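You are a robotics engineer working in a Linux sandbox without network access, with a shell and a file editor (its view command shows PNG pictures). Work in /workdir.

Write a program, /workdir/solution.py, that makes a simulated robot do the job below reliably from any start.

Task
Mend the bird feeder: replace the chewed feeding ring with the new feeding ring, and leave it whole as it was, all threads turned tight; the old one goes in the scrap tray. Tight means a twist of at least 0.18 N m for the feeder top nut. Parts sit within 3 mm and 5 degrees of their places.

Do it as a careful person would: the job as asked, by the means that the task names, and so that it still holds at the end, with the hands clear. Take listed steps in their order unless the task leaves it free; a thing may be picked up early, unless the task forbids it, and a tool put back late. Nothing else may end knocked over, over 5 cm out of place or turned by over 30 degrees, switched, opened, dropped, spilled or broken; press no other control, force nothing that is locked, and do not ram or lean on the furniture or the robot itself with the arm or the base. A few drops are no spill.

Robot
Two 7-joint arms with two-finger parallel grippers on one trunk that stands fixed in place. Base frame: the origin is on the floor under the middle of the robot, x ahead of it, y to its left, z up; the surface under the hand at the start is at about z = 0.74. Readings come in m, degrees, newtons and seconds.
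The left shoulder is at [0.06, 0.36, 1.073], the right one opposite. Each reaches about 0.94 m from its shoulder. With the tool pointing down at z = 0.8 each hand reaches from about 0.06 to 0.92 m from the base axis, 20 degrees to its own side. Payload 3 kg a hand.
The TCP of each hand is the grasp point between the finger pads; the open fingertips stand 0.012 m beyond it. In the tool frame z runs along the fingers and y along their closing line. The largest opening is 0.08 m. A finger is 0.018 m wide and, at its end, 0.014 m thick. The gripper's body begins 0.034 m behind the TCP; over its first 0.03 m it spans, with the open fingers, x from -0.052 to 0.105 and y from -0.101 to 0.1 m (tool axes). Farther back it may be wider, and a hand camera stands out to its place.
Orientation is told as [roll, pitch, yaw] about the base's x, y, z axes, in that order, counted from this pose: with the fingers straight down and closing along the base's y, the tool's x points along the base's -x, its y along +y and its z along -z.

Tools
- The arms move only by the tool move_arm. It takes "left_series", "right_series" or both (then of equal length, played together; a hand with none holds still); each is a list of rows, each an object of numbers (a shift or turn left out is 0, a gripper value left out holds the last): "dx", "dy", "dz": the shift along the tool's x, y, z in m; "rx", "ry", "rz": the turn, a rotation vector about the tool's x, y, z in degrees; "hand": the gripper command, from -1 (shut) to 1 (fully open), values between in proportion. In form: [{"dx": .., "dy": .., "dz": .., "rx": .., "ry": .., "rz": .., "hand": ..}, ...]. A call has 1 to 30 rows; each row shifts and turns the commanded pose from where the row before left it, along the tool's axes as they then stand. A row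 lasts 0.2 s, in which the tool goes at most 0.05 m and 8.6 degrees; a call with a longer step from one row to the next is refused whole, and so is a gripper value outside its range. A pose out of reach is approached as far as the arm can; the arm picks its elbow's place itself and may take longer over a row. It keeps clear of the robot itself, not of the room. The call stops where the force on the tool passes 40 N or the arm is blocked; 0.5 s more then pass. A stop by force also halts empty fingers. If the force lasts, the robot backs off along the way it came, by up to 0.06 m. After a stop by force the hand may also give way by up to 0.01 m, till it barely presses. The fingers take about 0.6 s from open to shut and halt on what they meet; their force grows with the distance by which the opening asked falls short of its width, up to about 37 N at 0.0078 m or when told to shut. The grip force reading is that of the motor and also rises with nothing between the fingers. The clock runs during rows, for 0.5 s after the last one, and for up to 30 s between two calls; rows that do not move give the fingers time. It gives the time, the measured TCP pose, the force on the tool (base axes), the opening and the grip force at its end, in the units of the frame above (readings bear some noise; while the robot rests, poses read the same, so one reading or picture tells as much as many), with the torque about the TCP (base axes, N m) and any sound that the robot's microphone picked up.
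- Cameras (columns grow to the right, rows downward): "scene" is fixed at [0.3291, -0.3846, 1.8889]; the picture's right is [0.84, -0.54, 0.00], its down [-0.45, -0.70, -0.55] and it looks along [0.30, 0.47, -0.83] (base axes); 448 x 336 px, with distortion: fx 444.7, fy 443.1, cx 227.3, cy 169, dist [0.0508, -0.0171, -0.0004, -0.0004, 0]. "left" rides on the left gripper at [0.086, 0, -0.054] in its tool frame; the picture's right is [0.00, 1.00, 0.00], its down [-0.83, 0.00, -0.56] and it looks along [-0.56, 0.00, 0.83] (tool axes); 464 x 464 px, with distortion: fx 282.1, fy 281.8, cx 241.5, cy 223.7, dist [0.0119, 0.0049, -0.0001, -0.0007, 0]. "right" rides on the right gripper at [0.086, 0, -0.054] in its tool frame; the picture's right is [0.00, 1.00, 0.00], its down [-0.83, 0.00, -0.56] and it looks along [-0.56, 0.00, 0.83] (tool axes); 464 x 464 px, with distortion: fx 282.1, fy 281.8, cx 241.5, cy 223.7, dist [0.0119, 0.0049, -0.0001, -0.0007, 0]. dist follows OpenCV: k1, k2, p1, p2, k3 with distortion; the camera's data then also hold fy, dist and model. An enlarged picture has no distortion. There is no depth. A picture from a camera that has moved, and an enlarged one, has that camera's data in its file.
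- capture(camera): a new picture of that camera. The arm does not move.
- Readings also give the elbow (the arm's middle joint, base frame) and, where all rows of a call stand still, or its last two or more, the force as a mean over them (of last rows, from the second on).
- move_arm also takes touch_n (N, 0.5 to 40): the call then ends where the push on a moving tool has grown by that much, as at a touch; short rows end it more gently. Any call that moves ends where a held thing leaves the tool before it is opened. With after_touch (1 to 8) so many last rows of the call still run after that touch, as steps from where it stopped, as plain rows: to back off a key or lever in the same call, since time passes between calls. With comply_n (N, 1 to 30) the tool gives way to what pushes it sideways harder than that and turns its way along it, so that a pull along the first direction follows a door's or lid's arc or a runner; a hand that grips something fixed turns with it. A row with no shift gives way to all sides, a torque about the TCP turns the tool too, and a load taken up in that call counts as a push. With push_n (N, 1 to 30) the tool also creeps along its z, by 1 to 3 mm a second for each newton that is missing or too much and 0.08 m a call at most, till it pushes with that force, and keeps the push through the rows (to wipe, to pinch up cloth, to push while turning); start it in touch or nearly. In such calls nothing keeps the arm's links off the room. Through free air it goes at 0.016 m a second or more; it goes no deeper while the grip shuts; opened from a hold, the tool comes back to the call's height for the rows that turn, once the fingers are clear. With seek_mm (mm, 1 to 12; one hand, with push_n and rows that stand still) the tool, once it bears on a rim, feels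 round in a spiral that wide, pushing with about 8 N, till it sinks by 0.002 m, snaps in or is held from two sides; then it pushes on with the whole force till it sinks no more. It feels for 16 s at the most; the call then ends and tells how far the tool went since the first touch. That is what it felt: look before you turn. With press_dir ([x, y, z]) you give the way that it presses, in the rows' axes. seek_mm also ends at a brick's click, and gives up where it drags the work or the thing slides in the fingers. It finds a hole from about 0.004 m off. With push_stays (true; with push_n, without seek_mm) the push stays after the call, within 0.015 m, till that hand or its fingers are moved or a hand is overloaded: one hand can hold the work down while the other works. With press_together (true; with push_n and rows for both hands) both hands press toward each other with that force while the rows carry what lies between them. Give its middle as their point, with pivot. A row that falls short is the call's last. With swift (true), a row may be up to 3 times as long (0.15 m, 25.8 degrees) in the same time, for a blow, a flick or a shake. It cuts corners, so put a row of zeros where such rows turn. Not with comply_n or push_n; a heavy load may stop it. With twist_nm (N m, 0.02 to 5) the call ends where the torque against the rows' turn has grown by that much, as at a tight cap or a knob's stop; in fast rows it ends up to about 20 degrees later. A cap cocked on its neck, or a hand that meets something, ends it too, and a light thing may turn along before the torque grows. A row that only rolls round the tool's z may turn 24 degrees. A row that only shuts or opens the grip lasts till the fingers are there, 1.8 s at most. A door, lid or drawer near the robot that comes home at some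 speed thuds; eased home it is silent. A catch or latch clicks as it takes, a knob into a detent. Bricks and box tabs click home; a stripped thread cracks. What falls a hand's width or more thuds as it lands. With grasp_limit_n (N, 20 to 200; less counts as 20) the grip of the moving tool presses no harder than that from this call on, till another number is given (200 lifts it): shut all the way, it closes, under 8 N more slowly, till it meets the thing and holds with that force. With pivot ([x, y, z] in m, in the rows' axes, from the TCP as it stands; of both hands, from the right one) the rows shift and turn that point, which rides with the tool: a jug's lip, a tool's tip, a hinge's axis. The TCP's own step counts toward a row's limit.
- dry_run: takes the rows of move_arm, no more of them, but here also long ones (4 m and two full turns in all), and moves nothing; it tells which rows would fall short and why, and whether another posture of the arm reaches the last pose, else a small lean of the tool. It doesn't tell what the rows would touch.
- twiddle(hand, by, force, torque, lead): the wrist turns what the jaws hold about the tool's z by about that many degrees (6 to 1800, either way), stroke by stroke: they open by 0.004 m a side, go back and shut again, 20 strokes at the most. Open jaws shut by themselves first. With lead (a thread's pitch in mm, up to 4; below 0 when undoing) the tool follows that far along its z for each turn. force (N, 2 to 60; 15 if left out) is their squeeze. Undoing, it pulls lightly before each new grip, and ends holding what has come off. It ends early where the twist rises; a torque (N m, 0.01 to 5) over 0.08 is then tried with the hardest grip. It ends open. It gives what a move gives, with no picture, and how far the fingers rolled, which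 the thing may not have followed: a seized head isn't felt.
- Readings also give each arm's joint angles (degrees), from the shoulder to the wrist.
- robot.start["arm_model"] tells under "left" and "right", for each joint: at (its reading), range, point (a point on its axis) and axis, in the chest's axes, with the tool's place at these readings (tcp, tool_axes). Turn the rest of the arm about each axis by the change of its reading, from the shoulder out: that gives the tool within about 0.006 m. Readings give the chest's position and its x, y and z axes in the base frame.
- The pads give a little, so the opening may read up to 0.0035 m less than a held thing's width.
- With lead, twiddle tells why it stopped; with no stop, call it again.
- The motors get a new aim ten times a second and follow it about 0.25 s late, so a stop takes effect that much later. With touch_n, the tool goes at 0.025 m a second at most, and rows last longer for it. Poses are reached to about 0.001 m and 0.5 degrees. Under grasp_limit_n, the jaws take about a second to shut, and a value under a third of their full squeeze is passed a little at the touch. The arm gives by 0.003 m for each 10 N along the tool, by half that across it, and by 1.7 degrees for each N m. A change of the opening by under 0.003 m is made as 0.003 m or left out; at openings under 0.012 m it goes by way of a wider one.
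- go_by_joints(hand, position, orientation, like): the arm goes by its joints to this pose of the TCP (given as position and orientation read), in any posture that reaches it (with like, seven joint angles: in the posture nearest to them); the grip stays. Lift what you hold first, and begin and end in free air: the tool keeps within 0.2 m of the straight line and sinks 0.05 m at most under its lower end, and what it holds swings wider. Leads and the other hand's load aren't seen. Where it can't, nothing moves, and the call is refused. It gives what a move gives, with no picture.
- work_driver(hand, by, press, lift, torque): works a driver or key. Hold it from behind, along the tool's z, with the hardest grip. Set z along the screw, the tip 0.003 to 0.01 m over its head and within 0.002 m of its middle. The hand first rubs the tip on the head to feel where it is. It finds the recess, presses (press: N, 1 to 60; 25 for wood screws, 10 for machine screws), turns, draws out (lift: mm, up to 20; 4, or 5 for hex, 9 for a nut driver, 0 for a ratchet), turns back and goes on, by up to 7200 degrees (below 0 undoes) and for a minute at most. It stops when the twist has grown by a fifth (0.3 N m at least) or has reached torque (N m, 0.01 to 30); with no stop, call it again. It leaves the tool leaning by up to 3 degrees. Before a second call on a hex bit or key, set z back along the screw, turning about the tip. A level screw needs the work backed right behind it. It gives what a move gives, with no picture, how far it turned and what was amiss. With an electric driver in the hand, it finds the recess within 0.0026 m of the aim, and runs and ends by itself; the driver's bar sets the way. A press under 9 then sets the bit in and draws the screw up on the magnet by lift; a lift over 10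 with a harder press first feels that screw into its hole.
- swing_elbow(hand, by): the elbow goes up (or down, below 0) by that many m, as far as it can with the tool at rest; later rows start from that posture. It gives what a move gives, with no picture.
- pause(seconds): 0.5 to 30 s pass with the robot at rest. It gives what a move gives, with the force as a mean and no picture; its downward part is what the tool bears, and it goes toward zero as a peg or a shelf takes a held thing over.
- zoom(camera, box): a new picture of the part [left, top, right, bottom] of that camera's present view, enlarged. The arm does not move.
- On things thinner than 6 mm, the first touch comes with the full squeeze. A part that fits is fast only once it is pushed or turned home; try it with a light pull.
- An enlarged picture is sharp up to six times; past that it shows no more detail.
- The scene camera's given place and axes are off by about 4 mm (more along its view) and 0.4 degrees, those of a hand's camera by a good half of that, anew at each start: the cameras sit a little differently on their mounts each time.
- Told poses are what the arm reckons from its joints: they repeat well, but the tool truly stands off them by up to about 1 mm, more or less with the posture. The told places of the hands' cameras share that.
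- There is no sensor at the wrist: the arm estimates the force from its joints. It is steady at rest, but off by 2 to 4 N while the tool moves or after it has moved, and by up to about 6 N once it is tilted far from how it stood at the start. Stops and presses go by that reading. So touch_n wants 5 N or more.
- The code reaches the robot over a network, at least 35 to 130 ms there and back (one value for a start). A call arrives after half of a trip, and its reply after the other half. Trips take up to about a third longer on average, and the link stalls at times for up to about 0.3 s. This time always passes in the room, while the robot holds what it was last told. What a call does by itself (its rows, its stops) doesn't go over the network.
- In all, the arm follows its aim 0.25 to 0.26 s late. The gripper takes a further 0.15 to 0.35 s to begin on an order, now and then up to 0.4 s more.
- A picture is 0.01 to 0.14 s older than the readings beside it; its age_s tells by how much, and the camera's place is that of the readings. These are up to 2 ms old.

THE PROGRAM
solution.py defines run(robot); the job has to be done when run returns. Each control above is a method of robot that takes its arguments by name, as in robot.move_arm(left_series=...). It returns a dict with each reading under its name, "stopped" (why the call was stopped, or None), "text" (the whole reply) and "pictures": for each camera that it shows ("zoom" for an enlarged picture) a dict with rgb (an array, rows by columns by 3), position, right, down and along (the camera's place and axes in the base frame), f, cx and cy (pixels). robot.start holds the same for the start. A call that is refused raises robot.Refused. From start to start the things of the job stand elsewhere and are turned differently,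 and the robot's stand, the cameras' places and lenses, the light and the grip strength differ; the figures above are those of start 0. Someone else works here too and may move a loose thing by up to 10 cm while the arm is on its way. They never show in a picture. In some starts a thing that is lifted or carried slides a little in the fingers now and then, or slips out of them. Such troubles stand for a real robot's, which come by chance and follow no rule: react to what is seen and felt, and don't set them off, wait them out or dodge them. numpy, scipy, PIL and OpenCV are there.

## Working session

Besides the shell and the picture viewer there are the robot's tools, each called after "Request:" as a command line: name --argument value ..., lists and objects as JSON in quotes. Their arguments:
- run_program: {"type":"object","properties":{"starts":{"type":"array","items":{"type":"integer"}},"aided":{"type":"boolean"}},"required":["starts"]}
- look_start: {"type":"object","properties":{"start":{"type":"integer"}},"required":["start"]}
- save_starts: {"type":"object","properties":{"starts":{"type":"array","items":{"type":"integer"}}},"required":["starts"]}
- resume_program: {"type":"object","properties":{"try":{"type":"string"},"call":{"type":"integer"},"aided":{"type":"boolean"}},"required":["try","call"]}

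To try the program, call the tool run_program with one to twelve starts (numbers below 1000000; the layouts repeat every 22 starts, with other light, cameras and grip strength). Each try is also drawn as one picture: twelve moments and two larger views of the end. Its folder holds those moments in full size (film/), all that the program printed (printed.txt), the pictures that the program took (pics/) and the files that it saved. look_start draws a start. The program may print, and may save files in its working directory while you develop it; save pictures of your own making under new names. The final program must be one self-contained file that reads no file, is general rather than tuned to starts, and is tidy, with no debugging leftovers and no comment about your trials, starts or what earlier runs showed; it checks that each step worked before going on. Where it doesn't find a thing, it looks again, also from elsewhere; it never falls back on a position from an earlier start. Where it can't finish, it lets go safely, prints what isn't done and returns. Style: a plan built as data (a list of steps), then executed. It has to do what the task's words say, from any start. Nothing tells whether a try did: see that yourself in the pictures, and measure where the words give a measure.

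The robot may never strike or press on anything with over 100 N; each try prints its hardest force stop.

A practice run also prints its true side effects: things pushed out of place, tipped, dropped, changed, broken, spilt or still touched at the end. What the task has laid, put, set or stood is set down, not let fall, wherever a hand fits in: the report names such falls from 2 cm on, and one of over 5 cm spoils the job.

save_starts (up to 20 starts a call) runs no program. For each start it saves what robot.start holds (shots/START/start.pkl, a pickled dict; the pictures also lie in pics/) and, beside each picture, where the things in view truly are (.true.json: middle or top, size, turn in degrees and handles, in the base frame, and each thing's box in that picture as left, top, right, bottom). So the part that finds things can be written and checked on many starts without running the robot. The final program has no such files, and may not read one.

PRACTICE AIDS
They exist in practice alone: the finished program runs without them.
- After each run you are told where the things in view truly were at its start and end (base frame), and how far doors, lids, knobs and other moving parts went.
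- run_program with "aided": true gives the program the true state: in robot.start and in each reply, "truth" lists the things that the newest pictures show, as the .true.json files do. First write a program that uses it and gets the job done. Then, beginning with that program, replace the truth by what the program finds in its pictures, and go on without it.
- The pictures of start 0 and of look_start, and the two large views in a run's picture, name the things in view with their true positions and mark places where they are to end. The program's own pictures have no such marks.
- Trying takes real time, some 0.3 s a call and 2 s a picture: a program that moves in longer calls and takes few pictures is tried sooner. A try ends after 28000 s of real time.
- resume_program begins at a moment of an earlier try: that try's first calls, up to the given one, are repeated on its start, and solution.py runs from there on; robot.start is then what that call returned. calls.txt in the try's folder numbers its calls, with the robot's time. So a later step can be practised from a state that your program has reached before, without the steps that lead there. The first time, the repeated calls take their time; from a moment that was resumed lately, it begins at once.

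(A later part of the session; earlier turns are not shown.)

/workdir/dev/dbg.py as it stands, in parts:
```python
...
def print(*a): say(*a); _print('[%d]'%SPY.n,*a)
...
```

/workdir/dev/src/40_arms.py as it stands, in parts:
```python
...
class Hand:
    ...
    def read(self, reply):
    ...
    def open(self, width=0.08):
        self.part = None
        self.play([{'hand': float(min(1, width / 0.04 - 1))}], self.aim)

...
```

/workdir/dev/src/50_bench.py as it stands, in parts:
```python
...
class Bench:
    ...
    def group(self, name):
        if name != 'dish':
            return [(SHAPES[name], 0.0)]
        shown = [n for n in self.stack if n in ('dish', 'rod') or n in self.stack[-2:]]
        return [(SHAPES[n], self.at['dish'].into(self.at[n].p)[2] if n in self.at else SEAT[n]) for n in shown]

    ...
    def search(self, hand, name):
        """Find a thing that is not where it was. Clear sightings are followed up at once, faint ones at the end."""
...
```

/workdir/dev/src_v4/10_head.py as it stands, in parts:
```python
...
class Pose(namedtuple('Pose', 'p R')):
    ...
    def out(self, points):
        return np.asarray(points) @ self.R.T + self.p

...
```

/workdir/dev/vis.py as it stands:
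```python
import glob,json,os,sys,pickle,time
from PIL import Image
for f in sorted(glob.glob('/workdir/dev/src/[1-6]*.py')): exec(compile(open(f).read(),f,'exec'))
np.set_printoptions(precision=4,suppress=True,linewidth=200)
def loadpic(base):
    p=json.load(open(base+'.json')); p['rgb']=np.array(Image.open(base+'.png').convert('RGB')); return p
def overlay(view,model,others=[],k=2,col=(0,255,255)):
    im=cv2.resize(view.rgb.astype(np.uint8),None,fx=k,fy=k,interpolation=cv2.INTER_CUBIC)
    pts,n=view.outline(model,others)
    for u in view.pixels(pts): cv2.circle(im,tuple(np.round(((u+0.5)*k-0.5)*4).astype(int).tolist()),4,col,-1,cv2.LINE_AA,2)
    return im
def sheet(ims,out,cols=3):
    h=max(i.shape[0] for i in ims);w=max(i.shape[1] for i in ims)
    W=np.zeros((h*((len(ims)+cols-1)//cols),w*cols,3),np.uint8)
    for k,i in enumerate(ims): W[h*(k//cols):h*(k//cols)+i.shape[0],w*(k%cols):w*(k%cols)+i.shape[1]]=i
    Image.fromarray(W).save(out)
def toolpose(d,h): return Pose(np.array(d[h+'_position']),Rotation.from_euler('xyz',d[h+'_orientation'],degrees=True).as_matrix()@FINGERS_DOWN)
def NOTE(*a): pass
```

```bash
cd /workdir/dev; for r in 030_start4 031_start14 032_start4 033_start14 047_start27; do echo "=== $r"; grep -m1 -A22 "exam new ring" ../runs/$r/log.txt | cut -c1-200; grep "Trouble\|Not done\|mended" ../runs/$r/log.txt | cut -c1-100; done; cat t26.py | head -40
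```

```text
=== 030_start4
[39 68s] exam new ring left cam [ 2.  -0.2 -2.1] [0.6432 0.2271 0.7551] axis [ 0.1318 -0.3411  0.9307] lean 21.4 [('21', [0.0, 0.93, 0.93, 0.94]), ('21', [0.0, 0.91, 0.93, 0.93]), ('162', [0.0, 0.56, 
[41 79s]  seen dish [0.6202 0.2871 0.7413] lean 0.3 0.80/0.88 err [ 0.5 -0.6  0.9] tilt 0 yaw -168.0
[43 80s]  seen roof [0.6207 0.2875 0.847 ] lean 0.1 0.83/0.81 err [ 0.7 -0.5  1. ] tilt 0 yaw -168.0
[45 84s]   mv l [0.6203 0.2865 0.8846] yaw 20 d [ 0.   0.3 -0.3] F [ 0.9 -0.4 -1.1] T [0.04 0.26 0.06] w 0.08 {'touch_n': 9} 
[47 86s] REL gripped        ring c [0.645, 0.22, 0.772] r 71.5 brg-yaw 99 tilt 22 dyaw 51.0 | dish [0.62, 0.287, 0.821] 0 -169.0 | F [-0.8  2.3  0.3] T [-0.05  0.26  0.08] w 0.0251
[48 88s]   mv l [0.6292 0.2631 0.8944] yaw 20 d [-0.3  1.6 -3.9] F [-0.2  0.4 -8.6] T [-0.28  0.3   0.08] w 0.025  
[49 88s] REL tip 10         ring c [0.649, 0.206, 0.77] r 69.9 brg-yaw 97 tilt 31 dyaw 63.0 | dish [0.626, 0.272, 0.831] 9 -168.0 | F [-0.2  0.4 -8.6] T [-0.28  0.3   0.08] w 0.025
[50 90s]   mv l [0.6401 0.2328 0.91  ] yaw 21 d [ 0.8 -2.2  3. ] F [  1.1  -0.9 -17. ] T [-0.74  0.03  0.11] w 0.025  
[51 90s] REL tip 20         ring c [0.656, 0.195, 0.774] r 63.3 brg-yaw 98 tilt 42 dyaw 78.0 | dish [0.633, 0.254, 0.849] 20 -167.0 | F [  1.1  -0.9 -17. ] T [-0.74  0.03  0.11] w 0.025
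[53 93s] REL tip 30         ring c [0.658, 0.185, 0.773] r 53.5 brg-yaw 97 tilt 49 dyaw 76.0 | dish [0.639, 0.235, 0.855] 27 -166.0 | F [  2.5  -1.3 -14.5] T [-0.95  0.2   0.14] w 0.0251
[54 94s]   mv l [0.6498 0.2069 0.9096] yaw 20 d [ 0.2 -0.6  3. ] F [ 3.2 -1.3 -8.7] T [-1.24  0.08  0.08] w 0.0252 {'touch_n': 30} 
[55 94s] REL press 0        ring c [0.657, 0.181, 0.772] r 55.0 brg-yaw 97 tilt 48 dyaw 75.0 | dish [0.639, 0.233, 0.853] 26 -168.0 | F [ 3.2 -1.3 -8.7] T [-1.24  0.08  0.08] w 0.0252
[56 96s]   mv l [0.6506 0.2064 0.9079] yaw 20 d [ 0.8 -0.5  2.3] F [ 4.3 -0.4 -1.4] T [-1.76 -0.02  0.28] w 0.0252 {'touch_n': 30} 
[57 96s] REL press 1        ring c [0.656, 0.177, 0.772] r 57.3 brg-yaw 96 tilt 47 dyaw 75.0 | dish [0.64, 0.232, 0.851] 25 -170.0 | F [ 4.3 -0.4 -1.4] T [-1.76 -0.02  0.28] w 0.0252
[58 98s]   mv l [0.6515 0.2053 0.9066] yaw 20 d [ 0.9 -1.1  2.7] F [ 4.7 -2.7  2.4] T [-1.82 -0.37  0.28] w 0.0252 {'touch_n': 30} 
[59 98s] REL press 2        ring c [0.656, 0.172, 0.772] r 59.4 brg-yaw 96 tilt 46 dyaw 75.0 | dish [0.643, 0.23, 0.849] 24 -173.0 | F [ 4.7 -2.7  2.4] T [-1.82 -0.37  0.28] w 0.0252
[60 99s]   mv l [0.6515 0.2043 0.9067] yaw 21 d [ 0.  -1.   4.1] F [  0.7  -1.8 -10.5] T [-0.9  -0.01  0.24] w 0.0252 {'touch_n': 30} stopped in row 1 (left hand): TOUCH; the commanded pose now lies o
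[61 100s]   mv l [0.6507 0.2079 0.9105] yaw 20 d [ 1.1  0.4 -0.1] F [  2.5  -1.1 -17.6] T [-0.81  0.16  0.06] w 0.0251 {'touch_n': 30} 
[62 100s] REL back 30        ring c [0.652, 0.182, 0.774] r 55.1 brg-yaw 95 tilt 50 dyaw 73.0 | dish [0.641, 0.236, 0.855] 28 -173.0 | F [  2.5  -1.1 -17.6] T [-0.81  0.16  0.06] w 0.0251
[63 103s]   mv l [0.6397 0.2354 0.9073] yaw 20 d [0.4 0.4 0.3] F [  1.9  -0.2 -17.3] T [-0.62  0.08  0.14] w 0.0251 {'touch_n': 30} 
[64 103s] REL back 20        ring c [0.648, 0.19, 0.777] r 66.9 brg-yaw 97 tilt 42 dyaw 77.0 | dish [0.632, 0.255, 0.848] 19 -173.0 | F [  1.9  -0.2 -17.3] T [-0.62  0.08  0.14] w 0.0251
[65 105s]   mv l [0.6293 0.2627 0.8991] yaw 20 d [-0.2  1.2  0.8] F [  1.4   0.4 -19.1] T [-0.24  0.17  0.11] w 0.0245 {'touch_n': 30} 
[66 105s] REL back 10        ring c [0.648, 0.2, 0.777] r 77.2 brg-yaw 99 tilt 33 dyaw 80.0 | dish [0.626, 0.274, 0.836] 10 -172.0 | F [  1.4   0.4 -19.1] T [-0.24  0.17  0.11] w 0.0245
[70 109s] The feeder is mended and the chewed ring is in the scrap tray.
=== 031_start14
[39 65s] exam new ring left cam [-0.1  1.3  1.8] [0.638  0.4671 0.75  ] axis [-0.0479  0.3252  0.9444] lean 19.2 [('19', [0.85, 0.87, 0.93, 0.94]), ('19', [0.85, 0.89, 0.91, 0.94]), ('160', [0.38, 0.6
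[41 76s]  seen dish [0.644  0.3814 0.7428] lean 0.9 0.84/0.91 err [ 0.3 -0.7  1.4] tilt 1 yaw -79.0
[43 78s]  seen roof [0.6444 0.3801 0.8489] lean 1.0 0.88/1.00 err [0.5 0.7 1.9] tilt 1 yaw -78.0
[45 81s]   mv l [0.6441 0.3793 0.8864] yaw 4 d [ 0.1  0.7 -0.4] F [-2.  -0.4 -0.5] T [ 0.18 -0.17 -0.01] w 0.08 {'touch_n': 9} 
[47 83s] REL gripped        ring c [0.637, 0.475, 0.766] r 94.3 brg-yaw 173 tilt 19 dyaw 5.0 | dish [0.644, 0.381, 0.823] 1 -79.0 | F [-2.6 -1.  -0.7] T [ 0.23 -0.12 -0.06] w 0.0273
[49 85s] REL tip 10         ring c [0.638, 0.488, 0.773] r 87.1 brg-yaw 172 tilt 25 dyaw 1.0 | dish [0.643, 0.401, 0.839] 5 -79.0 | F [ -0.9  -0.7 -21.5] T [ 0.32 -0.05  0.08] w 0.0273
[51 87s] REL tip 20         ring c [0.638, 0.496, 0.775] r 75.1 brg-yaw 171 tilt 34 dyaw 0.0 | dish [0.642, 0.421, 0.854] 14 -78.0 | F [ -1.1  -0.4 -20.5] T [ 0.58 -0.05 -0.01] w 0.0273
[53 90s] REL tip 30         ring c [0.638, 0.51, 0.776] r 65.1 brg-yaw 170 tilt 41 dyaw 0.0 | dish [0.641, 0.445, 0.863] 21 -77.0 | F [ -2.1  -2.4 -20.9] T [ 0.92 -0.08  0.07] w 0.0276
[54 92s]   mv l [0.6385 0.4671 0.9204] yaw 4 d [ 0.8  0.6 -0.5] F [ -1.9  -2.3 -18.4] T [ 1.02 -0.12  0.24] w 0.0276 {'touch_n': 30} 
[55 92s] REL press 0        ring c [0.638, 0.51, 0.772] r 65.0 brg-yaw 169 tilt 41 dyaw 0.0 | dish [0.64, 0.445, 0.858] 21 -77.0 | F [ -1.9  -2.3 -18.4] T [ 1.02 -0.12  0.24] w 0.0276
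[56 93s]   mv l [0.6397 0.4647 0.9166] yaw 4 d [ 2.  -1.8 -0.3] F [-1.8 -2.7 -4. ] T [1.47 0.01 0.08] w 0.0279 {'touch_n': 30} 
[57 93s] REL press 1        ring c [0.639, 0.518, 0.771] r 71.0 brg-yaw 170 tilt 38 dyaw 0.0 | dish [0.641, 0.447, 0.853] 17 -78.0 | F [-1.8 -2.7 -4. ] T [1.47 0.01 0.08] w 0.0279
[58 95s]   mv l [0.6386 0.4666 0.9133] yaw 4 d [-1.1  1.9  0.7] F [-1.4 -1.1 -1.6] T [ 2.02 -0.07  0.04] w 0.0288 {'touch_n': 30} 
[59 95s] REL press 2        ring c [0.638, 0.526, 0.77] r 75.1 brg-yaw 169 tilt 35 dyaw -1.0 | dish [0.641, 0.451, 0.849] 14 -77.0 | F [-1.4 -1.1 -1.6] T [ 2.02 -0.07  0.04] w 0.0288
[60 97s]   mv l [0.6387 0.4663 0.9104] yaw 4 d [ 0.1 -0.3  1.1] F [-1.8 -1.6  2. ] T [ 2.22 -0.05  0.05] w 0.0295 {'touch_n': 30} 
[61 97s] REL press 3        ring c [0.639, 0.532, 0.77] r 78.0 brg-yaw 168 tilt 32 dyaw -1.0 | dish [0.641, 0.454, 0.845] 12 -77.0 | F [-1.8 -1.6  2. ] T [ 2.22 -0.05  0.05] w 0.0295
[62 98s]   mv l [0.6387 0.4657 0.9074] yaw 4 d [ 0.1 -0.9  2.1] F [-2.3 -1.7  3.6] T [2.38 0.11 0.18] w 0.0304 {'touch_n': 30} 
[63 98s] REL press 4        ring c [0.639, 0.537, 0.769] r 82.0 brg-yaw 168 tilt 30 dyaw -2.0 | dish [0.641, 0.455, 0.841] 10 -77.0 | F [-2.3 -1.7  3.6] T [2.38 0.11 0.18] w 0.0304
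[64 100s]   mv l [0.6389 0.4653 0.9047] yaw 4 d [ 0.2 -0.4  1.3] F [-1.9 -1.8  4.8] T [ 2.54 -0.04  0.16] w 0.0313 {'touch_n': 30} 
[65 100s] REL press 5        ring c [0.64, 0.541, 0.768] r 84.0 brg-yaw 168 tilt 28 dyaw -2.0 | dish [0.641, 0.457, 0.837] 8 -77.0 | F [-1.9 -1.8  4.8] T [ 2.54 -0.04  0.16] w 0.0313
[66 102s]   mv l [0.6394 0.4649 0.902 ] yaw 4 d [ 0.7 -0.8  2.6] F [-1.3 -2.1  5.6] T [2.86 0.04 0.17] w 0.0319 {'touch_n': 30} 
[67 102s] REL press 6        ring c [0.641, 0.546, 0.768] r 87.0 brg-yaw 168 tilt 26 dyaw -3.0 | dish [0.642, 0.459, 0.833] 6 -77.0 | F [-1.3 -2.1  5.6] T [2.86 0.04 0.17] w 0.0319
[68 104s]   mv l [0.6391 0.4659 0.8971] yaw 4 d [-0.3  1.  -0.9] F [-1.4 -1.9  5.1] T [3.14 0.22 0.37] w 0.0335 {'touch_n': 30} 
[74 109s] Trouble: the left arm does not reach.
[80 118s] Not done: exp.
=== 032_start4
[39 68s] exam new ring left cam [ 2.  -0.2 -2.1] [0.6433 0.2269 0.7552] axis [ 0.1316 -0.339   0.9316] lean 21.3 [('21', [0.0, 0.91, 0.92, 0.94]), ('20', [0.0, 0.41, 0.56, 0.68]), ('162', [0.0, 0.53, 
[39 68s] yaw -69.65625865830114 gap 0.0 True
[39 68s] yaw -249.65625865830114 gap 0.0 False
[39 68s] yaw 110.34374134169886 gap 0.0 True
[41 79s]  seen new ring [0.6428 0.2272 0.7549] lean 21.4 0.82/0.97 err [ 0.2 -0.9  0.7] tilt 22 yaw -118.0
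[43 82s]   mv l [0.6489 0.2154 0.8009] yaw 111 d [ 4.2 -3.2 24.2] F [ 2.4 -1.1  1.3] T [0.13 0.29 0.1 ] w 0.08 {'touch_n': 9} stopped in row 4 (left hand): TOUCH; the commanded pose now lies on the ro
[45 85s] Trouble: the fingers did not get the new ring.
[48 92s]   mv l [0.358  0.4602 1.0386] yaw -0 d [-2.   0.2 -2.4] F [ 2.  -0.5  1.1] T [0.1  0.32 0.  ] w 0.08  
[50 94s] Not done: exp.
[45 85s] Trouble: the fingers did not get the new ring.
[50 94s] Not done: exp.
=== 033_start14
[39 65s] exam new ring left cam [-0.1  1.3  1.8] [0.6383 0.4673 0.7497] axis [-0.0497  0.3191  0.9464] lean 18.8 [('19', [0.77, 0.84, 0.91, 0.95]), ('19', [0.74, 0.89, 0.89, 0.95]), ('161', [0.34, 0.7
[39 65s] yaw 93.89643736409778 gap 0.0 True
[39 65s] yaw -86.10356263590222 gap 0.0 True
[39 65s] yaw 273.8964373640978 gap 0.0 False
[40 76s]   mv l [0.6277 0.5158 0.8918] yaw 179 d [-7.7 30.  60.4] F [-1.6 -0.1 -1. ] T [-0.04 -0.17  0.12] w 0.08  
[40 76s] Trouble: the left arm does not reach.
[45 85s] Not done: exp.
[40 76s] Trouble: the left arm does not reach.
[45 85s] Not done: exp.
=== 047_start27
[40 76s] exam new ring left cam [-0.6  1.4  2.1] [0.5867 0.3548 0.7502] axis [-0.0573  0.3371  0.9397] lean 20.0 [('20', 0.89, 0.89), ('20', 0.89, 0.87), ('158', 0.49, 0.59), ('164', 0.54, 0.49)] err 
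[42 86s]  seen dish [0.5897 0.2709 0.7435] lean 1.3 0.77/0.92 err [-0.8  1.1  1. ] tilt 2 yaw -111.0
[44 88s]  seen roof [0.5904 0.2684 0.8493] lean 1.3 0.87/0.98 err [-0.6 -0.1  1.3] tilt 1 yaw -110.0
[46 92s]   mv l [0.5907 0.2682 0.8871] yaw 2 d [-0.1  1.2  0.4] F [ 0.1 -0.8  1.1] T [0.1  0.13 0.13] w 0.08 {'touch_n': 9} 
[48 93s] REL gripped        ring c [0.585, 0.362, 0.766] r 92.2 brg-yaw 205 tilt 20 dyaw 11.0 | dish [0.591, 0.27, 0.823] 2 -111.0 | F [-0.9 -0.7  0.8] T [0.21 0.04 0.09] w 0.0257
[49 95s]   mv l [0.5897 0.2895 0.8969] yaw 2 d [-0.2  1.2 -4.3] F [ -0.1  -1.4 -15.8] T [ 0.56  0.   -0.1 ] w 0.026  
[50 95s] REL tip 8          ring c [0.586, 0.374, 0.768] r 88.1 brg-yaw 203 tilt 25 dyaw 10.0 | dish [0.591, 0.286, 0.832] 3 -110.0 | F [ -0.1  -1.4 -15.8] T [ 0.56  0.   -0.1 ] w 0.026
[51 97s]   mv l [0.5891 0.3122 0.9167] yaw 2 d [0.1 0.8 4.1] F [  1.2  -1.  -19. ] T [ 0.7   0.22 -0.2 ] w 0.026  
[52 97s] REL tip 16         ring c [0.584, 0.375, 0.775] r 77.2 brg-yaw 205 tilt 34 dyaw 10.0 | dish [0.59, 0.298, 0.852] 12 -111.0 | F [  1.2  -1.  -19. ] T [ 0.7   0.22 -0.2 ] w 0.026
[53 99s]   mv l [0.5893 0.3117 0.9148] yaw 2 d [ 0.2 -0.5  0.1] F [  0.5  -2.3 -18. ] T [ 0.8   0.1  -0.03] w 0.026 {'touch_n': 30} 
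[54 100s]   mv l [0.5892 0.3117 0.9129] yaw 2 d [ 0.1 -0.5  0.2] F [  0.1  -2.3 -19.4] T [0.65 0.02 0.09] w 0.0264 {'touch_n': 30} 
[55 102s]   mv l [0.5892 0.3114 0.9121] yaw 2 d [ 0.1 -0.8  1.4] F [ -0.4  -3.1 -17.4] T [ 0.75 -0.02  0.19] w 0.0264 {'touch_n': 30} 
[56 103s]   mv l [0.5887 0.3123 0.9096] yaw 2 d [-0.4  0.1  0.9] F [  0.1  -2.1 -16. ] T [0.82 0.02 0.08] w 0.0267 {'touch_n': 30} 
[57 104s]   mv l [0.5893 0.3114 0.909 ] yaw 2 d [ 0.2 -0.8  2.3] F [  0.4  -3.5 -10.8] T [0.82 0.13 0.  ] w 0.0267 {'touch_n': 30} 
[58 105s]   mv l [0.5887 0.3119 0.9054] yaw 2 d [-0.6  0.5 -1.6] F [  0.   -3.  -14.9] T [0.83 0.23 0.2 ] w 0.0273 {'touch_n': 30} 
[59 106s]   mv l [0.589  0.3119 0.9045] yaw 2 d [-0.3  0.5 -0.5] F [  0.2  -1.  -12.5] T [0.85 0.28 0.11] w 0.0273 {'touch_n': 30} 
[60 108s]   mv l [0.589  0.3116 0.904 ] yaw 2 d [-0.3  0.2  1. ] F [ 0.2 -1.7 -9.4] T [0.97 0.3  0.17] w 0.0273 {'touch_n': 30} 
[61 109s]   mv l [0.589  0.3117 0.9023] yaw 2 d [-0.3  0.3  1.3] F [ 0.6 -3.7 -6.5] T [1.09 0.28 0.13] w 0.0276 {'touch_n': 30} 
[62 110s]   mv l [0.5903 0.3108 0.8965] yaw 2 d [ 1.  -0.6 -2.5] F [ 0.7 -2.8 -7.3] T [1.51 0.04 0.  ] w 0.0285 {'touch_n': 30} 
[63 111s]   mv l [0.5895 0.3117 0.8926] yaw 2 d [-0.8  0.9 -1.9] F [ 0.9 -2.4 -4.9] T [ 1.73 -0.08 -0.17] w 0.0291 {'touch_n': 30} 
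[64 112s]   mv l [0.5894 0.311  0.892 ] yaw 2 d [-0.1 -0.7  1.4] F [-0.8 -2.8 -1.9] T [1.8  0.12 0.17] w 0.0291 {'touch_n': 30} 
[65 112s] REL pressed 11     ring c [0.576, 0.405, 0.767] r 94.6 brg-yaw 207 tilt 22 dyaw 10.0 | dish [0.587, 0.311, 0.824] 2 -110.0 | F [-0.8 -2.8 -1.9] T [1.8  0.12 0.17] w 0.0291
[67 133s] REL waited         ring c [0.577, 0.405, 0.767] r 95.8 brg-yaw 207 tilt 22 dyaw 9.0 | dish [0.589, 0.31, 0.822] 1 -110.0 | F [-1.3 -1.  -7.2] T [ 1.38 -0.21  0.09] w 0.0291
[77 162s] The feeder is mended and the chewed ring is in the scrap tray.
from vis import *
D=pickle.load(open('ports2.pkl','rb')); rng=np.random.default_rng(0)
def rims(foot,wider=0.0, onward=0.0):
    phases = np.arange(24) * np.pi / 12 + onward / PORT_RADIUS
    aside, up, _ = around(PORT_RADIUS + wider, 0.0, phases).T
    bearings = np.radians(np.arange(360))[:, None]
    return foot + np.hstack([around(r, PORT_HEIGHT + up, bearings + np.arcsin(aside / r)) for r in RING_WALLS])
res={}; best=[]; bad=[]
for t,name,f,p,R,yaw in D:
    v=View(loadpic(f)); things=[(SHAPES[name],Pose(p,R)),(SHAPES['rod'],Pose(p,R))]
    seen=v.unhidden(rims(p).reshape(-1,3),things).reshape(360,48)
    tone=np.log(cv2.GaussianBlur(v.rgb,(0,0),1.2)+10)
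    def change(a, b): return np.sum((sample(tone, v.pixels(a)) - sample(tone, v.pixels(b))) ** 2, axis=-1)
    for j in range(3):
        foot0=p+(rng.normal(size=3)*[.0002,.0002,.0005] if j else 0); P={}
        for dz in (-2,-1,0,1,2):
            foot=foot0+UP*dz*0.0007; g=0.0004
            across,along=change(rims(foot,-g),rims(foot,g)),change(rims(foot,0,-g),rims(foot,0,g))
            for floor in (0.2,0.35,0.6):
                agree=seen*(across-along)/(across+along+floor**2)
                total,count=(x.reshape(4,90,-1).sum((0,2)) for x in (agree,seen))
                P[floor,dz]=gaussian_filter1d(total/np.sqrt(count+1),1.5,mode='wrap')
        if j==0: best.append(np.argmax([P[0.2,dz][int(yaw)%90] for dz in (-2,-1,0,1,2)])-2)
        for floor in (0.2,0.35,0.6):
            for dzs in ((0,),(-1,0,1),(-2,-1,0,1,2)):
                for how in (np.max,np.mean):
                    b=np.argmax(how([P[floor,dz] for dz in dzs],axis=0)); e=abs((b-yaw+45)%90-45)
                    res.setdefault((floor,len(dzs),how.__name__),{}).setdefault(name,[]).append(e)
                    if e>4 and (floor,len(dzs),how)==(0.2,5,np.max): bad.append((t,name,e))
for k,r in res.items(): print(k,*['%s n=%d >2: %d >5: %d'%(n,len(e),sum(np.array(e)>2),sum(np.array(e)>5)) for n,e in r.items()])
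print(np.bincount(np.array(best)+2),bad)
```

```bash
cd /workdir/dev; cat > wander.py <<'E'
import glob,re,numpy as np
for f in sorted(glob.glob('/workdir/runs/0[345]*/log.txt')):
    s=int(re.search(r'start(\d+)',f).group(1))
    if s%22 not in (4,5,9,14): continue
    L=open(f).read().splitlines(); home=None; out=[]; last=None; step=''
    if not any('STEP take the tube off' in l for l in L) or not any('found dish' in l for l in L): continue
    for l in L:
        m=re.search(r'STEP (.*) cpu',l)
        if m:
            if last is not None and home is not None and len(out)<7: out.append('%s:%d'%(step.split()[-1][:4] if 'off' not in step and 'aside' not in step else step.split()[-2][:4],1000*np.linalg.norm(last-home)))
            step=m.group(1)
        m=re.search(r'(?:seen (?:dish|roof)|exam roof left cam \[.*?\]) \[(.*?)\]',l)
        if m and not ('seen roof' in l and 'unscrew' not in step):
            last=np.array(m.group(1).split(),float)[:2]
            if home is None: home=last
    print(f.split('/')[-2],s%22,home.round(2),*out,'|',L[-1][:50])
E
python wander.py
```

```text
049_start48 4 [0.62 0.29] feed:0 nut:0 nut:0 roof:2 coll:1 read:1 tube:1 | [470 914s] The feeder is mended and the chewed rin
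049_start49 5 [0.59 0.27] feed:0 nut:3 nut:3 roof:2 coll:2 read:6 tube:6 | [467 872s] The feeder is mended and the chewed rin
049_start53 9 [0.67 0.17] feed:0 nut:1 nut:1 roof:1 coll:2 read:2 tube:38 | [565 1231s] Not done: put the tube on; put the col
049_start58 14 [0.63 0.38] feed:0 nut:27 nut:27 roof:27 coll:27 read:27 tube:27 | [443 818s] The feeder is mended and the chewed rin
050_start92 4 [0.62 0.29] feed:0 nut:68 nut:68 roof:68 coll:68 read:68 tube:68 | [431 741s] The feeder is mended and the chewed rin
050_start93 5 [0.59 0.27] feed:0 nut:0 nut:0 roof:3 coll:3 read:6 tube:6 | [488 936s] The feeder is mended and the chewed rin
053_start102 14 [0.63 0.38] feed:0 nut:4 nut:4 roof:4 coll:4 read:14 tube:14 | [442 810s] The feeder is mended and the chewed rin
053_start97 9 [0.66 0.14] feed:0 nut:1 nut:1 roof:1 coll:0 read:0 tube:1 | [424 777s] The feeder is mended and the chewed rin
054_start114 4 [0.62 0.29] feed:0 nut:9 nut:9 roof:7 coll:7 read:7 tube:8 | [397 767s] The feeder is mended and the chewed rin
054_start115 5 [0.59 0.27] feed:0 nut:0 nut:0 roof:2 coll:2 read:51 tube:52 | [492 1042s] The feeder is mended and the chewed ri
054_start119 9 [0.65 0.13] feed:0 nut:1 nut:1 roof:1 coll:3 read:3 tube:1 | [230 425s] Not done: take the chewed ring off; put
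056_start119 9 [0.65 0.13] feed:0 nut:1 nut:1 roof:0 coll:2 read:2 tube:3 | [438 839s] The feeder is mended and the chewed rin
057_start136 4 [0.62 0.29] feed:0 nut:1 nut:1 roof:2 coll:2 read:6 tube:5 | [483 875s] The feeder is mended and the chewed rin
057_start137 5 [0.59 0.27] feed:0 nut:2 nut:2 roof:5 coll:4 read:7 tube:8 | [462 895s] The feeder is mended and the chewed rin
057_start141 9 [0.66 0.14] feed:0 nut:0 nut:0 roof:2 coll:2 read:10 tube:12 | [420 768s] The feeder is mended and the chewed rin
058_start146 14 [0.64 0.38] feed:0 nut:98 nut:98 roof:99 coll:98 read:98 tube:98 | [198 361s] Not done: put the new ring on; put the 
```

```bash
cd /workdir/dev; for r in 050_start92 049_start58; do echo == $r; sed -n '/STEP unscrew/,/STEP put the nut/p' ../runs/$r/log.txt | cut -c1-200; grep "new ring" ../runs/$r/log.txt | head -8 | cut -c1-220; done
```

```text
== 050_start92
[30 56s] STEP unscrew the nut cpu 20
[32 62s]  seen dish [0.6204 0.2874 0.7418] lean 0.3 0.88/0.94 err [ 0.7 -0.3  1.4] tilt 0 yaw -168.0
[34 63s]  seen nut [0.6208 0.288  0.8919] lean 0.3 0.62/0.97 err [ 0.8 -0.1  1.9] tilt 0 yaw -168.0
[36 66s]   mv l [0.6212 0.2881 0.9059] yaw -0 d [ 0.1  0.8 -0.6] F [-0.2  1.5  1.1] T [-0.29  0.07  0.14] w 0.08 {'touch_n': 9} 
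[39 70s]  seen roof [0.6203 0.2875 0.8477] lean 0.2 0.84/0.69 err [ 0.3 -0.6  1.7] tilt 0 yaw -168.0
[39 70s]  seen nut [0.6209 0.2872 0.8924] lean 0.1 0.66/0.76 0.67/0.81 0.62/0.84 err [ 0.9 -0.8  2.4] tilt 0 yaw -168.0
[39 70s]  gap 0.75
[43 77s]   mv l [0.6208 0.2878 0.9051] yaw -170 d [ 0.5  1.1 -1.6] F [-6.6  2.1 15.1] T [-0.01 -0.18 -0.08] w 0.0253 {'push_n': 15} 
[44 81s]   mv l [0.6204 0.2869 0.9062] yaw 100 d [ 0.1  0.2 -1.4] F [-1.8  1.5  2.9] T [-0.14 -0.15  0.02] w 0.0253 {'push_n': 4} 
[50 91s] Trouble: the fingers did not get the nut.
[54 101s]  seen dish None None 0.03/0.51 
[55 101s]  sighted dish ('0.76', array([0.5958, 0.2227, 0.7416]), 'lean 0', 'err [ 0.2 -0.8  1.2] tilt 0 yaw -172.0')
[57 104s]  seen dish [0.5949 0.2224 0.7415] lean 0.5 0.82/0.96 err [-0.7 -1.   1.1] tilt 0 yaw -172.0
[59 105s]  seen dish [0.5956 0.223  0.7415] lean 0.4 0.87/0.94 err [-0.3 -0.5  1.1] tilt 0 yaw -172.0
[61 106s]  seen nut [0.5967 0.2245 0.8925] lean 0.2 0.64/0.91 err [0.6 0.5 1.5] tilt 0 yaw 139.0
[63 110s]   mv l [0.5964 0.2237 0.906 ] yaw 0 d [-0.9 -1.6  0.8] F [ 0.  -0.1  1. ] T [-0.12 -0.19  0.11] w 0.08 {'touch_n': 9} 
[66 114s]  seen roof [0.5957 0.2238 0.8472] lean 0.2 0.86/0.83 err [ 0.7 -0.3  1.2] tilt 0 yaw -173.0
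[66 114s]  seen nut [0.5958 0.2248 0.892 ] lean 0.1 0.77/0.86 0.78/0.86 0.75/0.86 err [-0.2  0.8  1. ] tilt 0 yaw 139.0
[66 114s]  gap 0.80
[70 121s]   mv l [0.5954 0.2239 0.9059] yaw -180 d [-0.2 -0.1 -0.4] F [-4.9  1.3 13.7] T [-0.26  0.15  0.17] w 0.0269 {'push_n': 15} 
[71 125s]   mv l [0.596  0.2244 0.9073] yaw 90 d [0.4 0.4 0.1] F [-2.2  2.1  5.3] T [-0.18  0.07  0.07] w 0.0269 {'push_n': 4} 
[85 154s]  seen roof [0.5956 0.2243 0.8473] lean 0.2 0.86/0.85 err [0.6 0.3 1.3] tilt 0 yaw -173.0
[85 154s]  seen nut [0.5962 0.2247 0.8959] lean 0.2 0.71/0.87 0.67/0.87 0.65/0.87 err [ 0.2 -0.3  1.9] tilt 0 yaw -19.0
[85 154s]  gap 4.53
[100 184s]   mv l [0.5957 0.2243 0.9257] yaw 90 d [-0.5 -0.4  0.6] F [ 0.7  1.1 -0.3] T [-0.12  0.09 -0.1 ] w 0.026 {'touch_n': 6} 
[102 186s]  held nut off [-0.1  0.2 -0.1] tilt 0.2 0.72/0.60 err [ 0.4 -0.3  2. ] tilt 0 yaw -164.0
[102 186s]   joints left [ -16.    8.  -32.  116.  -13.   39. -201.] [ 39.  19.  30. 127.  16.  54. 103.]
[102 186s] STEP put the nut aside cpu 26
[22 24s] found new ring [0.6541 0.2175 0.7402] lean 0.0 (3, np.float64(0.73)) err [  9.1  -4.5 -12.8] tilt 22 yaw -118.0
[146 249s] STEP get the new ring ready cpu 30
[155 267s]  sighted new ring ('0.81', array([0.582 , 0.1129, 0.7398]), 'lean 1', 'err [ 0.3 -2.2 -0.2] tilt 0 yaw 50.0')
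[164 293s] exam new ring left cam [-0.4 -1.9 -5.5] [0.5821 0.1144 0.7413] axis [-0.0001 -0.0005  1.    ] lean 0.0 [('0', 0.81, 0.79), ('180', 0.68, 0.67)] err [ 0.1 -0.6  1.3] tilt 0 yaw 50.0
[164 293s]  way new ring left tilt 0 yaw 75 lean 0 lands 0
[166 303s]  seen new ring [0.5819 0.1149 0.741 ] lean 0.2 0.82/0.83 err [-0.1 -0.2  1. ] tilt 0 yaw 50.0
[171 310s]  held new ring off [0.4 0.2 0.2] tilt 0.4 0.78/0.62 err [ 0.4 -0.   1. ] tilt 0 yaw 50.0
[171 310s]  spot new ring [0.68   0.43   0.7417]
== 049_start58
[30 54s] STEP unscrew the nut cpu 16
[32 61s]  seen dish [0.6275 0.3776 0.742 ] lean 0.8 0.83/0.85 err [ 0.9 -0.4  0.6] tilt 1 yaw -66.0
[34 62s]  seen nut [0.6282 0.376  0.8919] lean 0.2 0.65/0.80 err [ 0.2 -0.   0.9] tilt 1 yaw -66.0
[36 66s]   mv l [0.6282 0.3762 0.906 ] yaw -0 d [-0.2 -0.1  0.5] F [-0.1  0.4  0.9] T [-0.07 -0.19  0.02] w 0.08 {'touch_n': 9} 
[39 70s]  seen roof [0.628  0.3762 0.848 ] lean 0.4 0.76/0.78 err [0.1 1.  1. ] tilt 1 yaw -64.0
[39 70s]  seen nut [0.6279 0.3763 0.892 ] lean 0.0 0.72/0.84 0.71/0.84 0.73/0.84 err [-0.2  0.3  1. ] tilt 1 yaw -66.0
[39 70s]  gap 0.03
[42 75s]   mv l [0.6292 0.3767 0.9056] yaw -160 d [ 1.3  0.4 -0.6] F [-3.7  0.7 15.9] T [ 0.05 -0.17 -0.03] w 0.0255 {'push_n': 15} 
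[43 79s]   mv l [0.6283 0.3764 0.9063] yaw 110 d [ 0.4  0.1 -0.8] F [ 0.4  2.6 -0.7] T [-0.03 -0.14  0.04] w 0.0254 {'push_n': 4} 
[60 113s]  seen roof [0.6356 0.3785 0.8483] lean 0.7 0.76/0.91 err [0.6 0.2 1.3] tilt 1 yaw -65.0
[60 113s]  seen nut [0.6348 0.378  0.8954] lean 0.2 0.71/0.92 0.71/0.92 0.71/0.91 err [-0.2  0.9  1.4] tilt 1 yaw 122.0
[60 113s]  gap 3.02
[68 130s]   mv l [0.6352 0.3783 0.9145] yaw -200 d [-0.1  1.8  4.8] F [-1.9  5.3  6.2] T [ 0.05 -0.19  0.1 ] w 0.0426  
[72 136s] Trouble: the fingers did not get the nut.
[76 145s]  seen dish [0.6538 0.3724 0.7424] lean 0.8 0.42/0.76 err [-2.3  1.   2. ] tilt 0 yaw -75.0
[78 148s]  seen dish [0.6549 0.3724 0.7408] lean 0.2 0.84/0.79 err [0.  1.2 0.4] tilt 0 yaw -75.0
[80 149s]  seen nut [0.6557 0.3714 0.8947] lean 0.1 0.59/0.80 err [0.7 0.4 0.7] tilt 0 yaw -14.0
[82 153s]   mv l [0.6553 0.3712 0.9086] yaw 0 d [-0.9  0.8 -0.9] F [-0.4 -0.5 -0.1] T [ 0.   -0.19  0.17] w 0.08 {'touch_n': 9} 
[85 158s]  seen roof [0.6551 0.3721 0.8469] lean 0.1 0.88/0.75 err [0.2 1.  0.9] tilt 0 yaw -72.0
[85 158s]  seen nut [0.6548 0.3718 0.8946] lean 0.0 0.68/0.84 0.69/0.84 0.66/0.84 err [-0.2  0.8  0.6] tilt 0 yaw -14.0
[85 158s]  gap 3.69
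[104 198s]  seen roof [0.6552 0.3729 0.8468] lean 0.1 0.89/0.75 err [0.3 0.9 0.8] tilt 0 yaw -72.0
[104 198s]  seen nut [0.6547 0.3727 0.8976] lean 0.1 0.69/0.84 0.70/0.84 0.60/0.84 err [-0.3  0.7  0.6] tilt 0 yaw -163.0
[104 198s]  gap 6.80
[109 208s]   mv l [0.6545 0.373  0.9251] yaw 110 d [-0.6  0.9  1.3] F [ 0.5 -0.5 -1.5] T [-0.03 -0.13 -0.13] w 0.0268 {'touch_n': 6} 
[111 209s]  held nut off [-0.4 -0.5  0.5] tilt 0.3 0.65/0.65 0.64/0.65 0.65/0.65 err [0.5 0.5 0.9] tilt 0 yaw 147.0
[111 209s]   joints left [ -28.   11.  -30.  116.  -15.   40. -199.] [ 28.  23.  28. 123.  14.  50. 104.]
[111 209s] STEP put the nut aside cpu 20
[22 27s] found new ring [0.5986 0.4707 0.7398] lean 0.0 (4, np.float64(1.46)) err [ 0.6  4.7 -8.2] tilt 19 yaw -60.0
[155 276s] STEP get the new ring ready cpu 24
[164 291s]  sighted new ring ('0.82', array([0.6683, 0.4595, 0.7541]), 'lean 23', 'err [ 1.5  0.2 -4.2] tilt 25 yaw -91.0')
[173 318s] exam new ring left cam [ 0.3  2.3 -1. ] [0.6664 0.4587 0.7597] axis [-0.1985  0.3746  0.9057] lean 25.1 [('25', 0.8, 0.9), ('155', 0.69, 0.78)] err [-0.1  0.4  1. ] tilt 25 yaw -91.0
[173 318s]  way new ring left tilt 0 yaw 47 lean 25 lands 0
[175 327s]  seen new ring [0.6665 0.4588 0.7597] lean 25.1 0.88/0.75 err [-0.1  0.5  1. ] tilt 25 yaw -91.0
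[182 338s]  held new ring off [-4.2 -0.4  0.2] tilt 3.0 0.61/0.85 0.49/0.88 0.54/0.77 err [ 0.9  0.3 -0.4] tilt 28 yaw -91.0
[182 338s]  spot new ring [0.66   0.55   0.7407]
```

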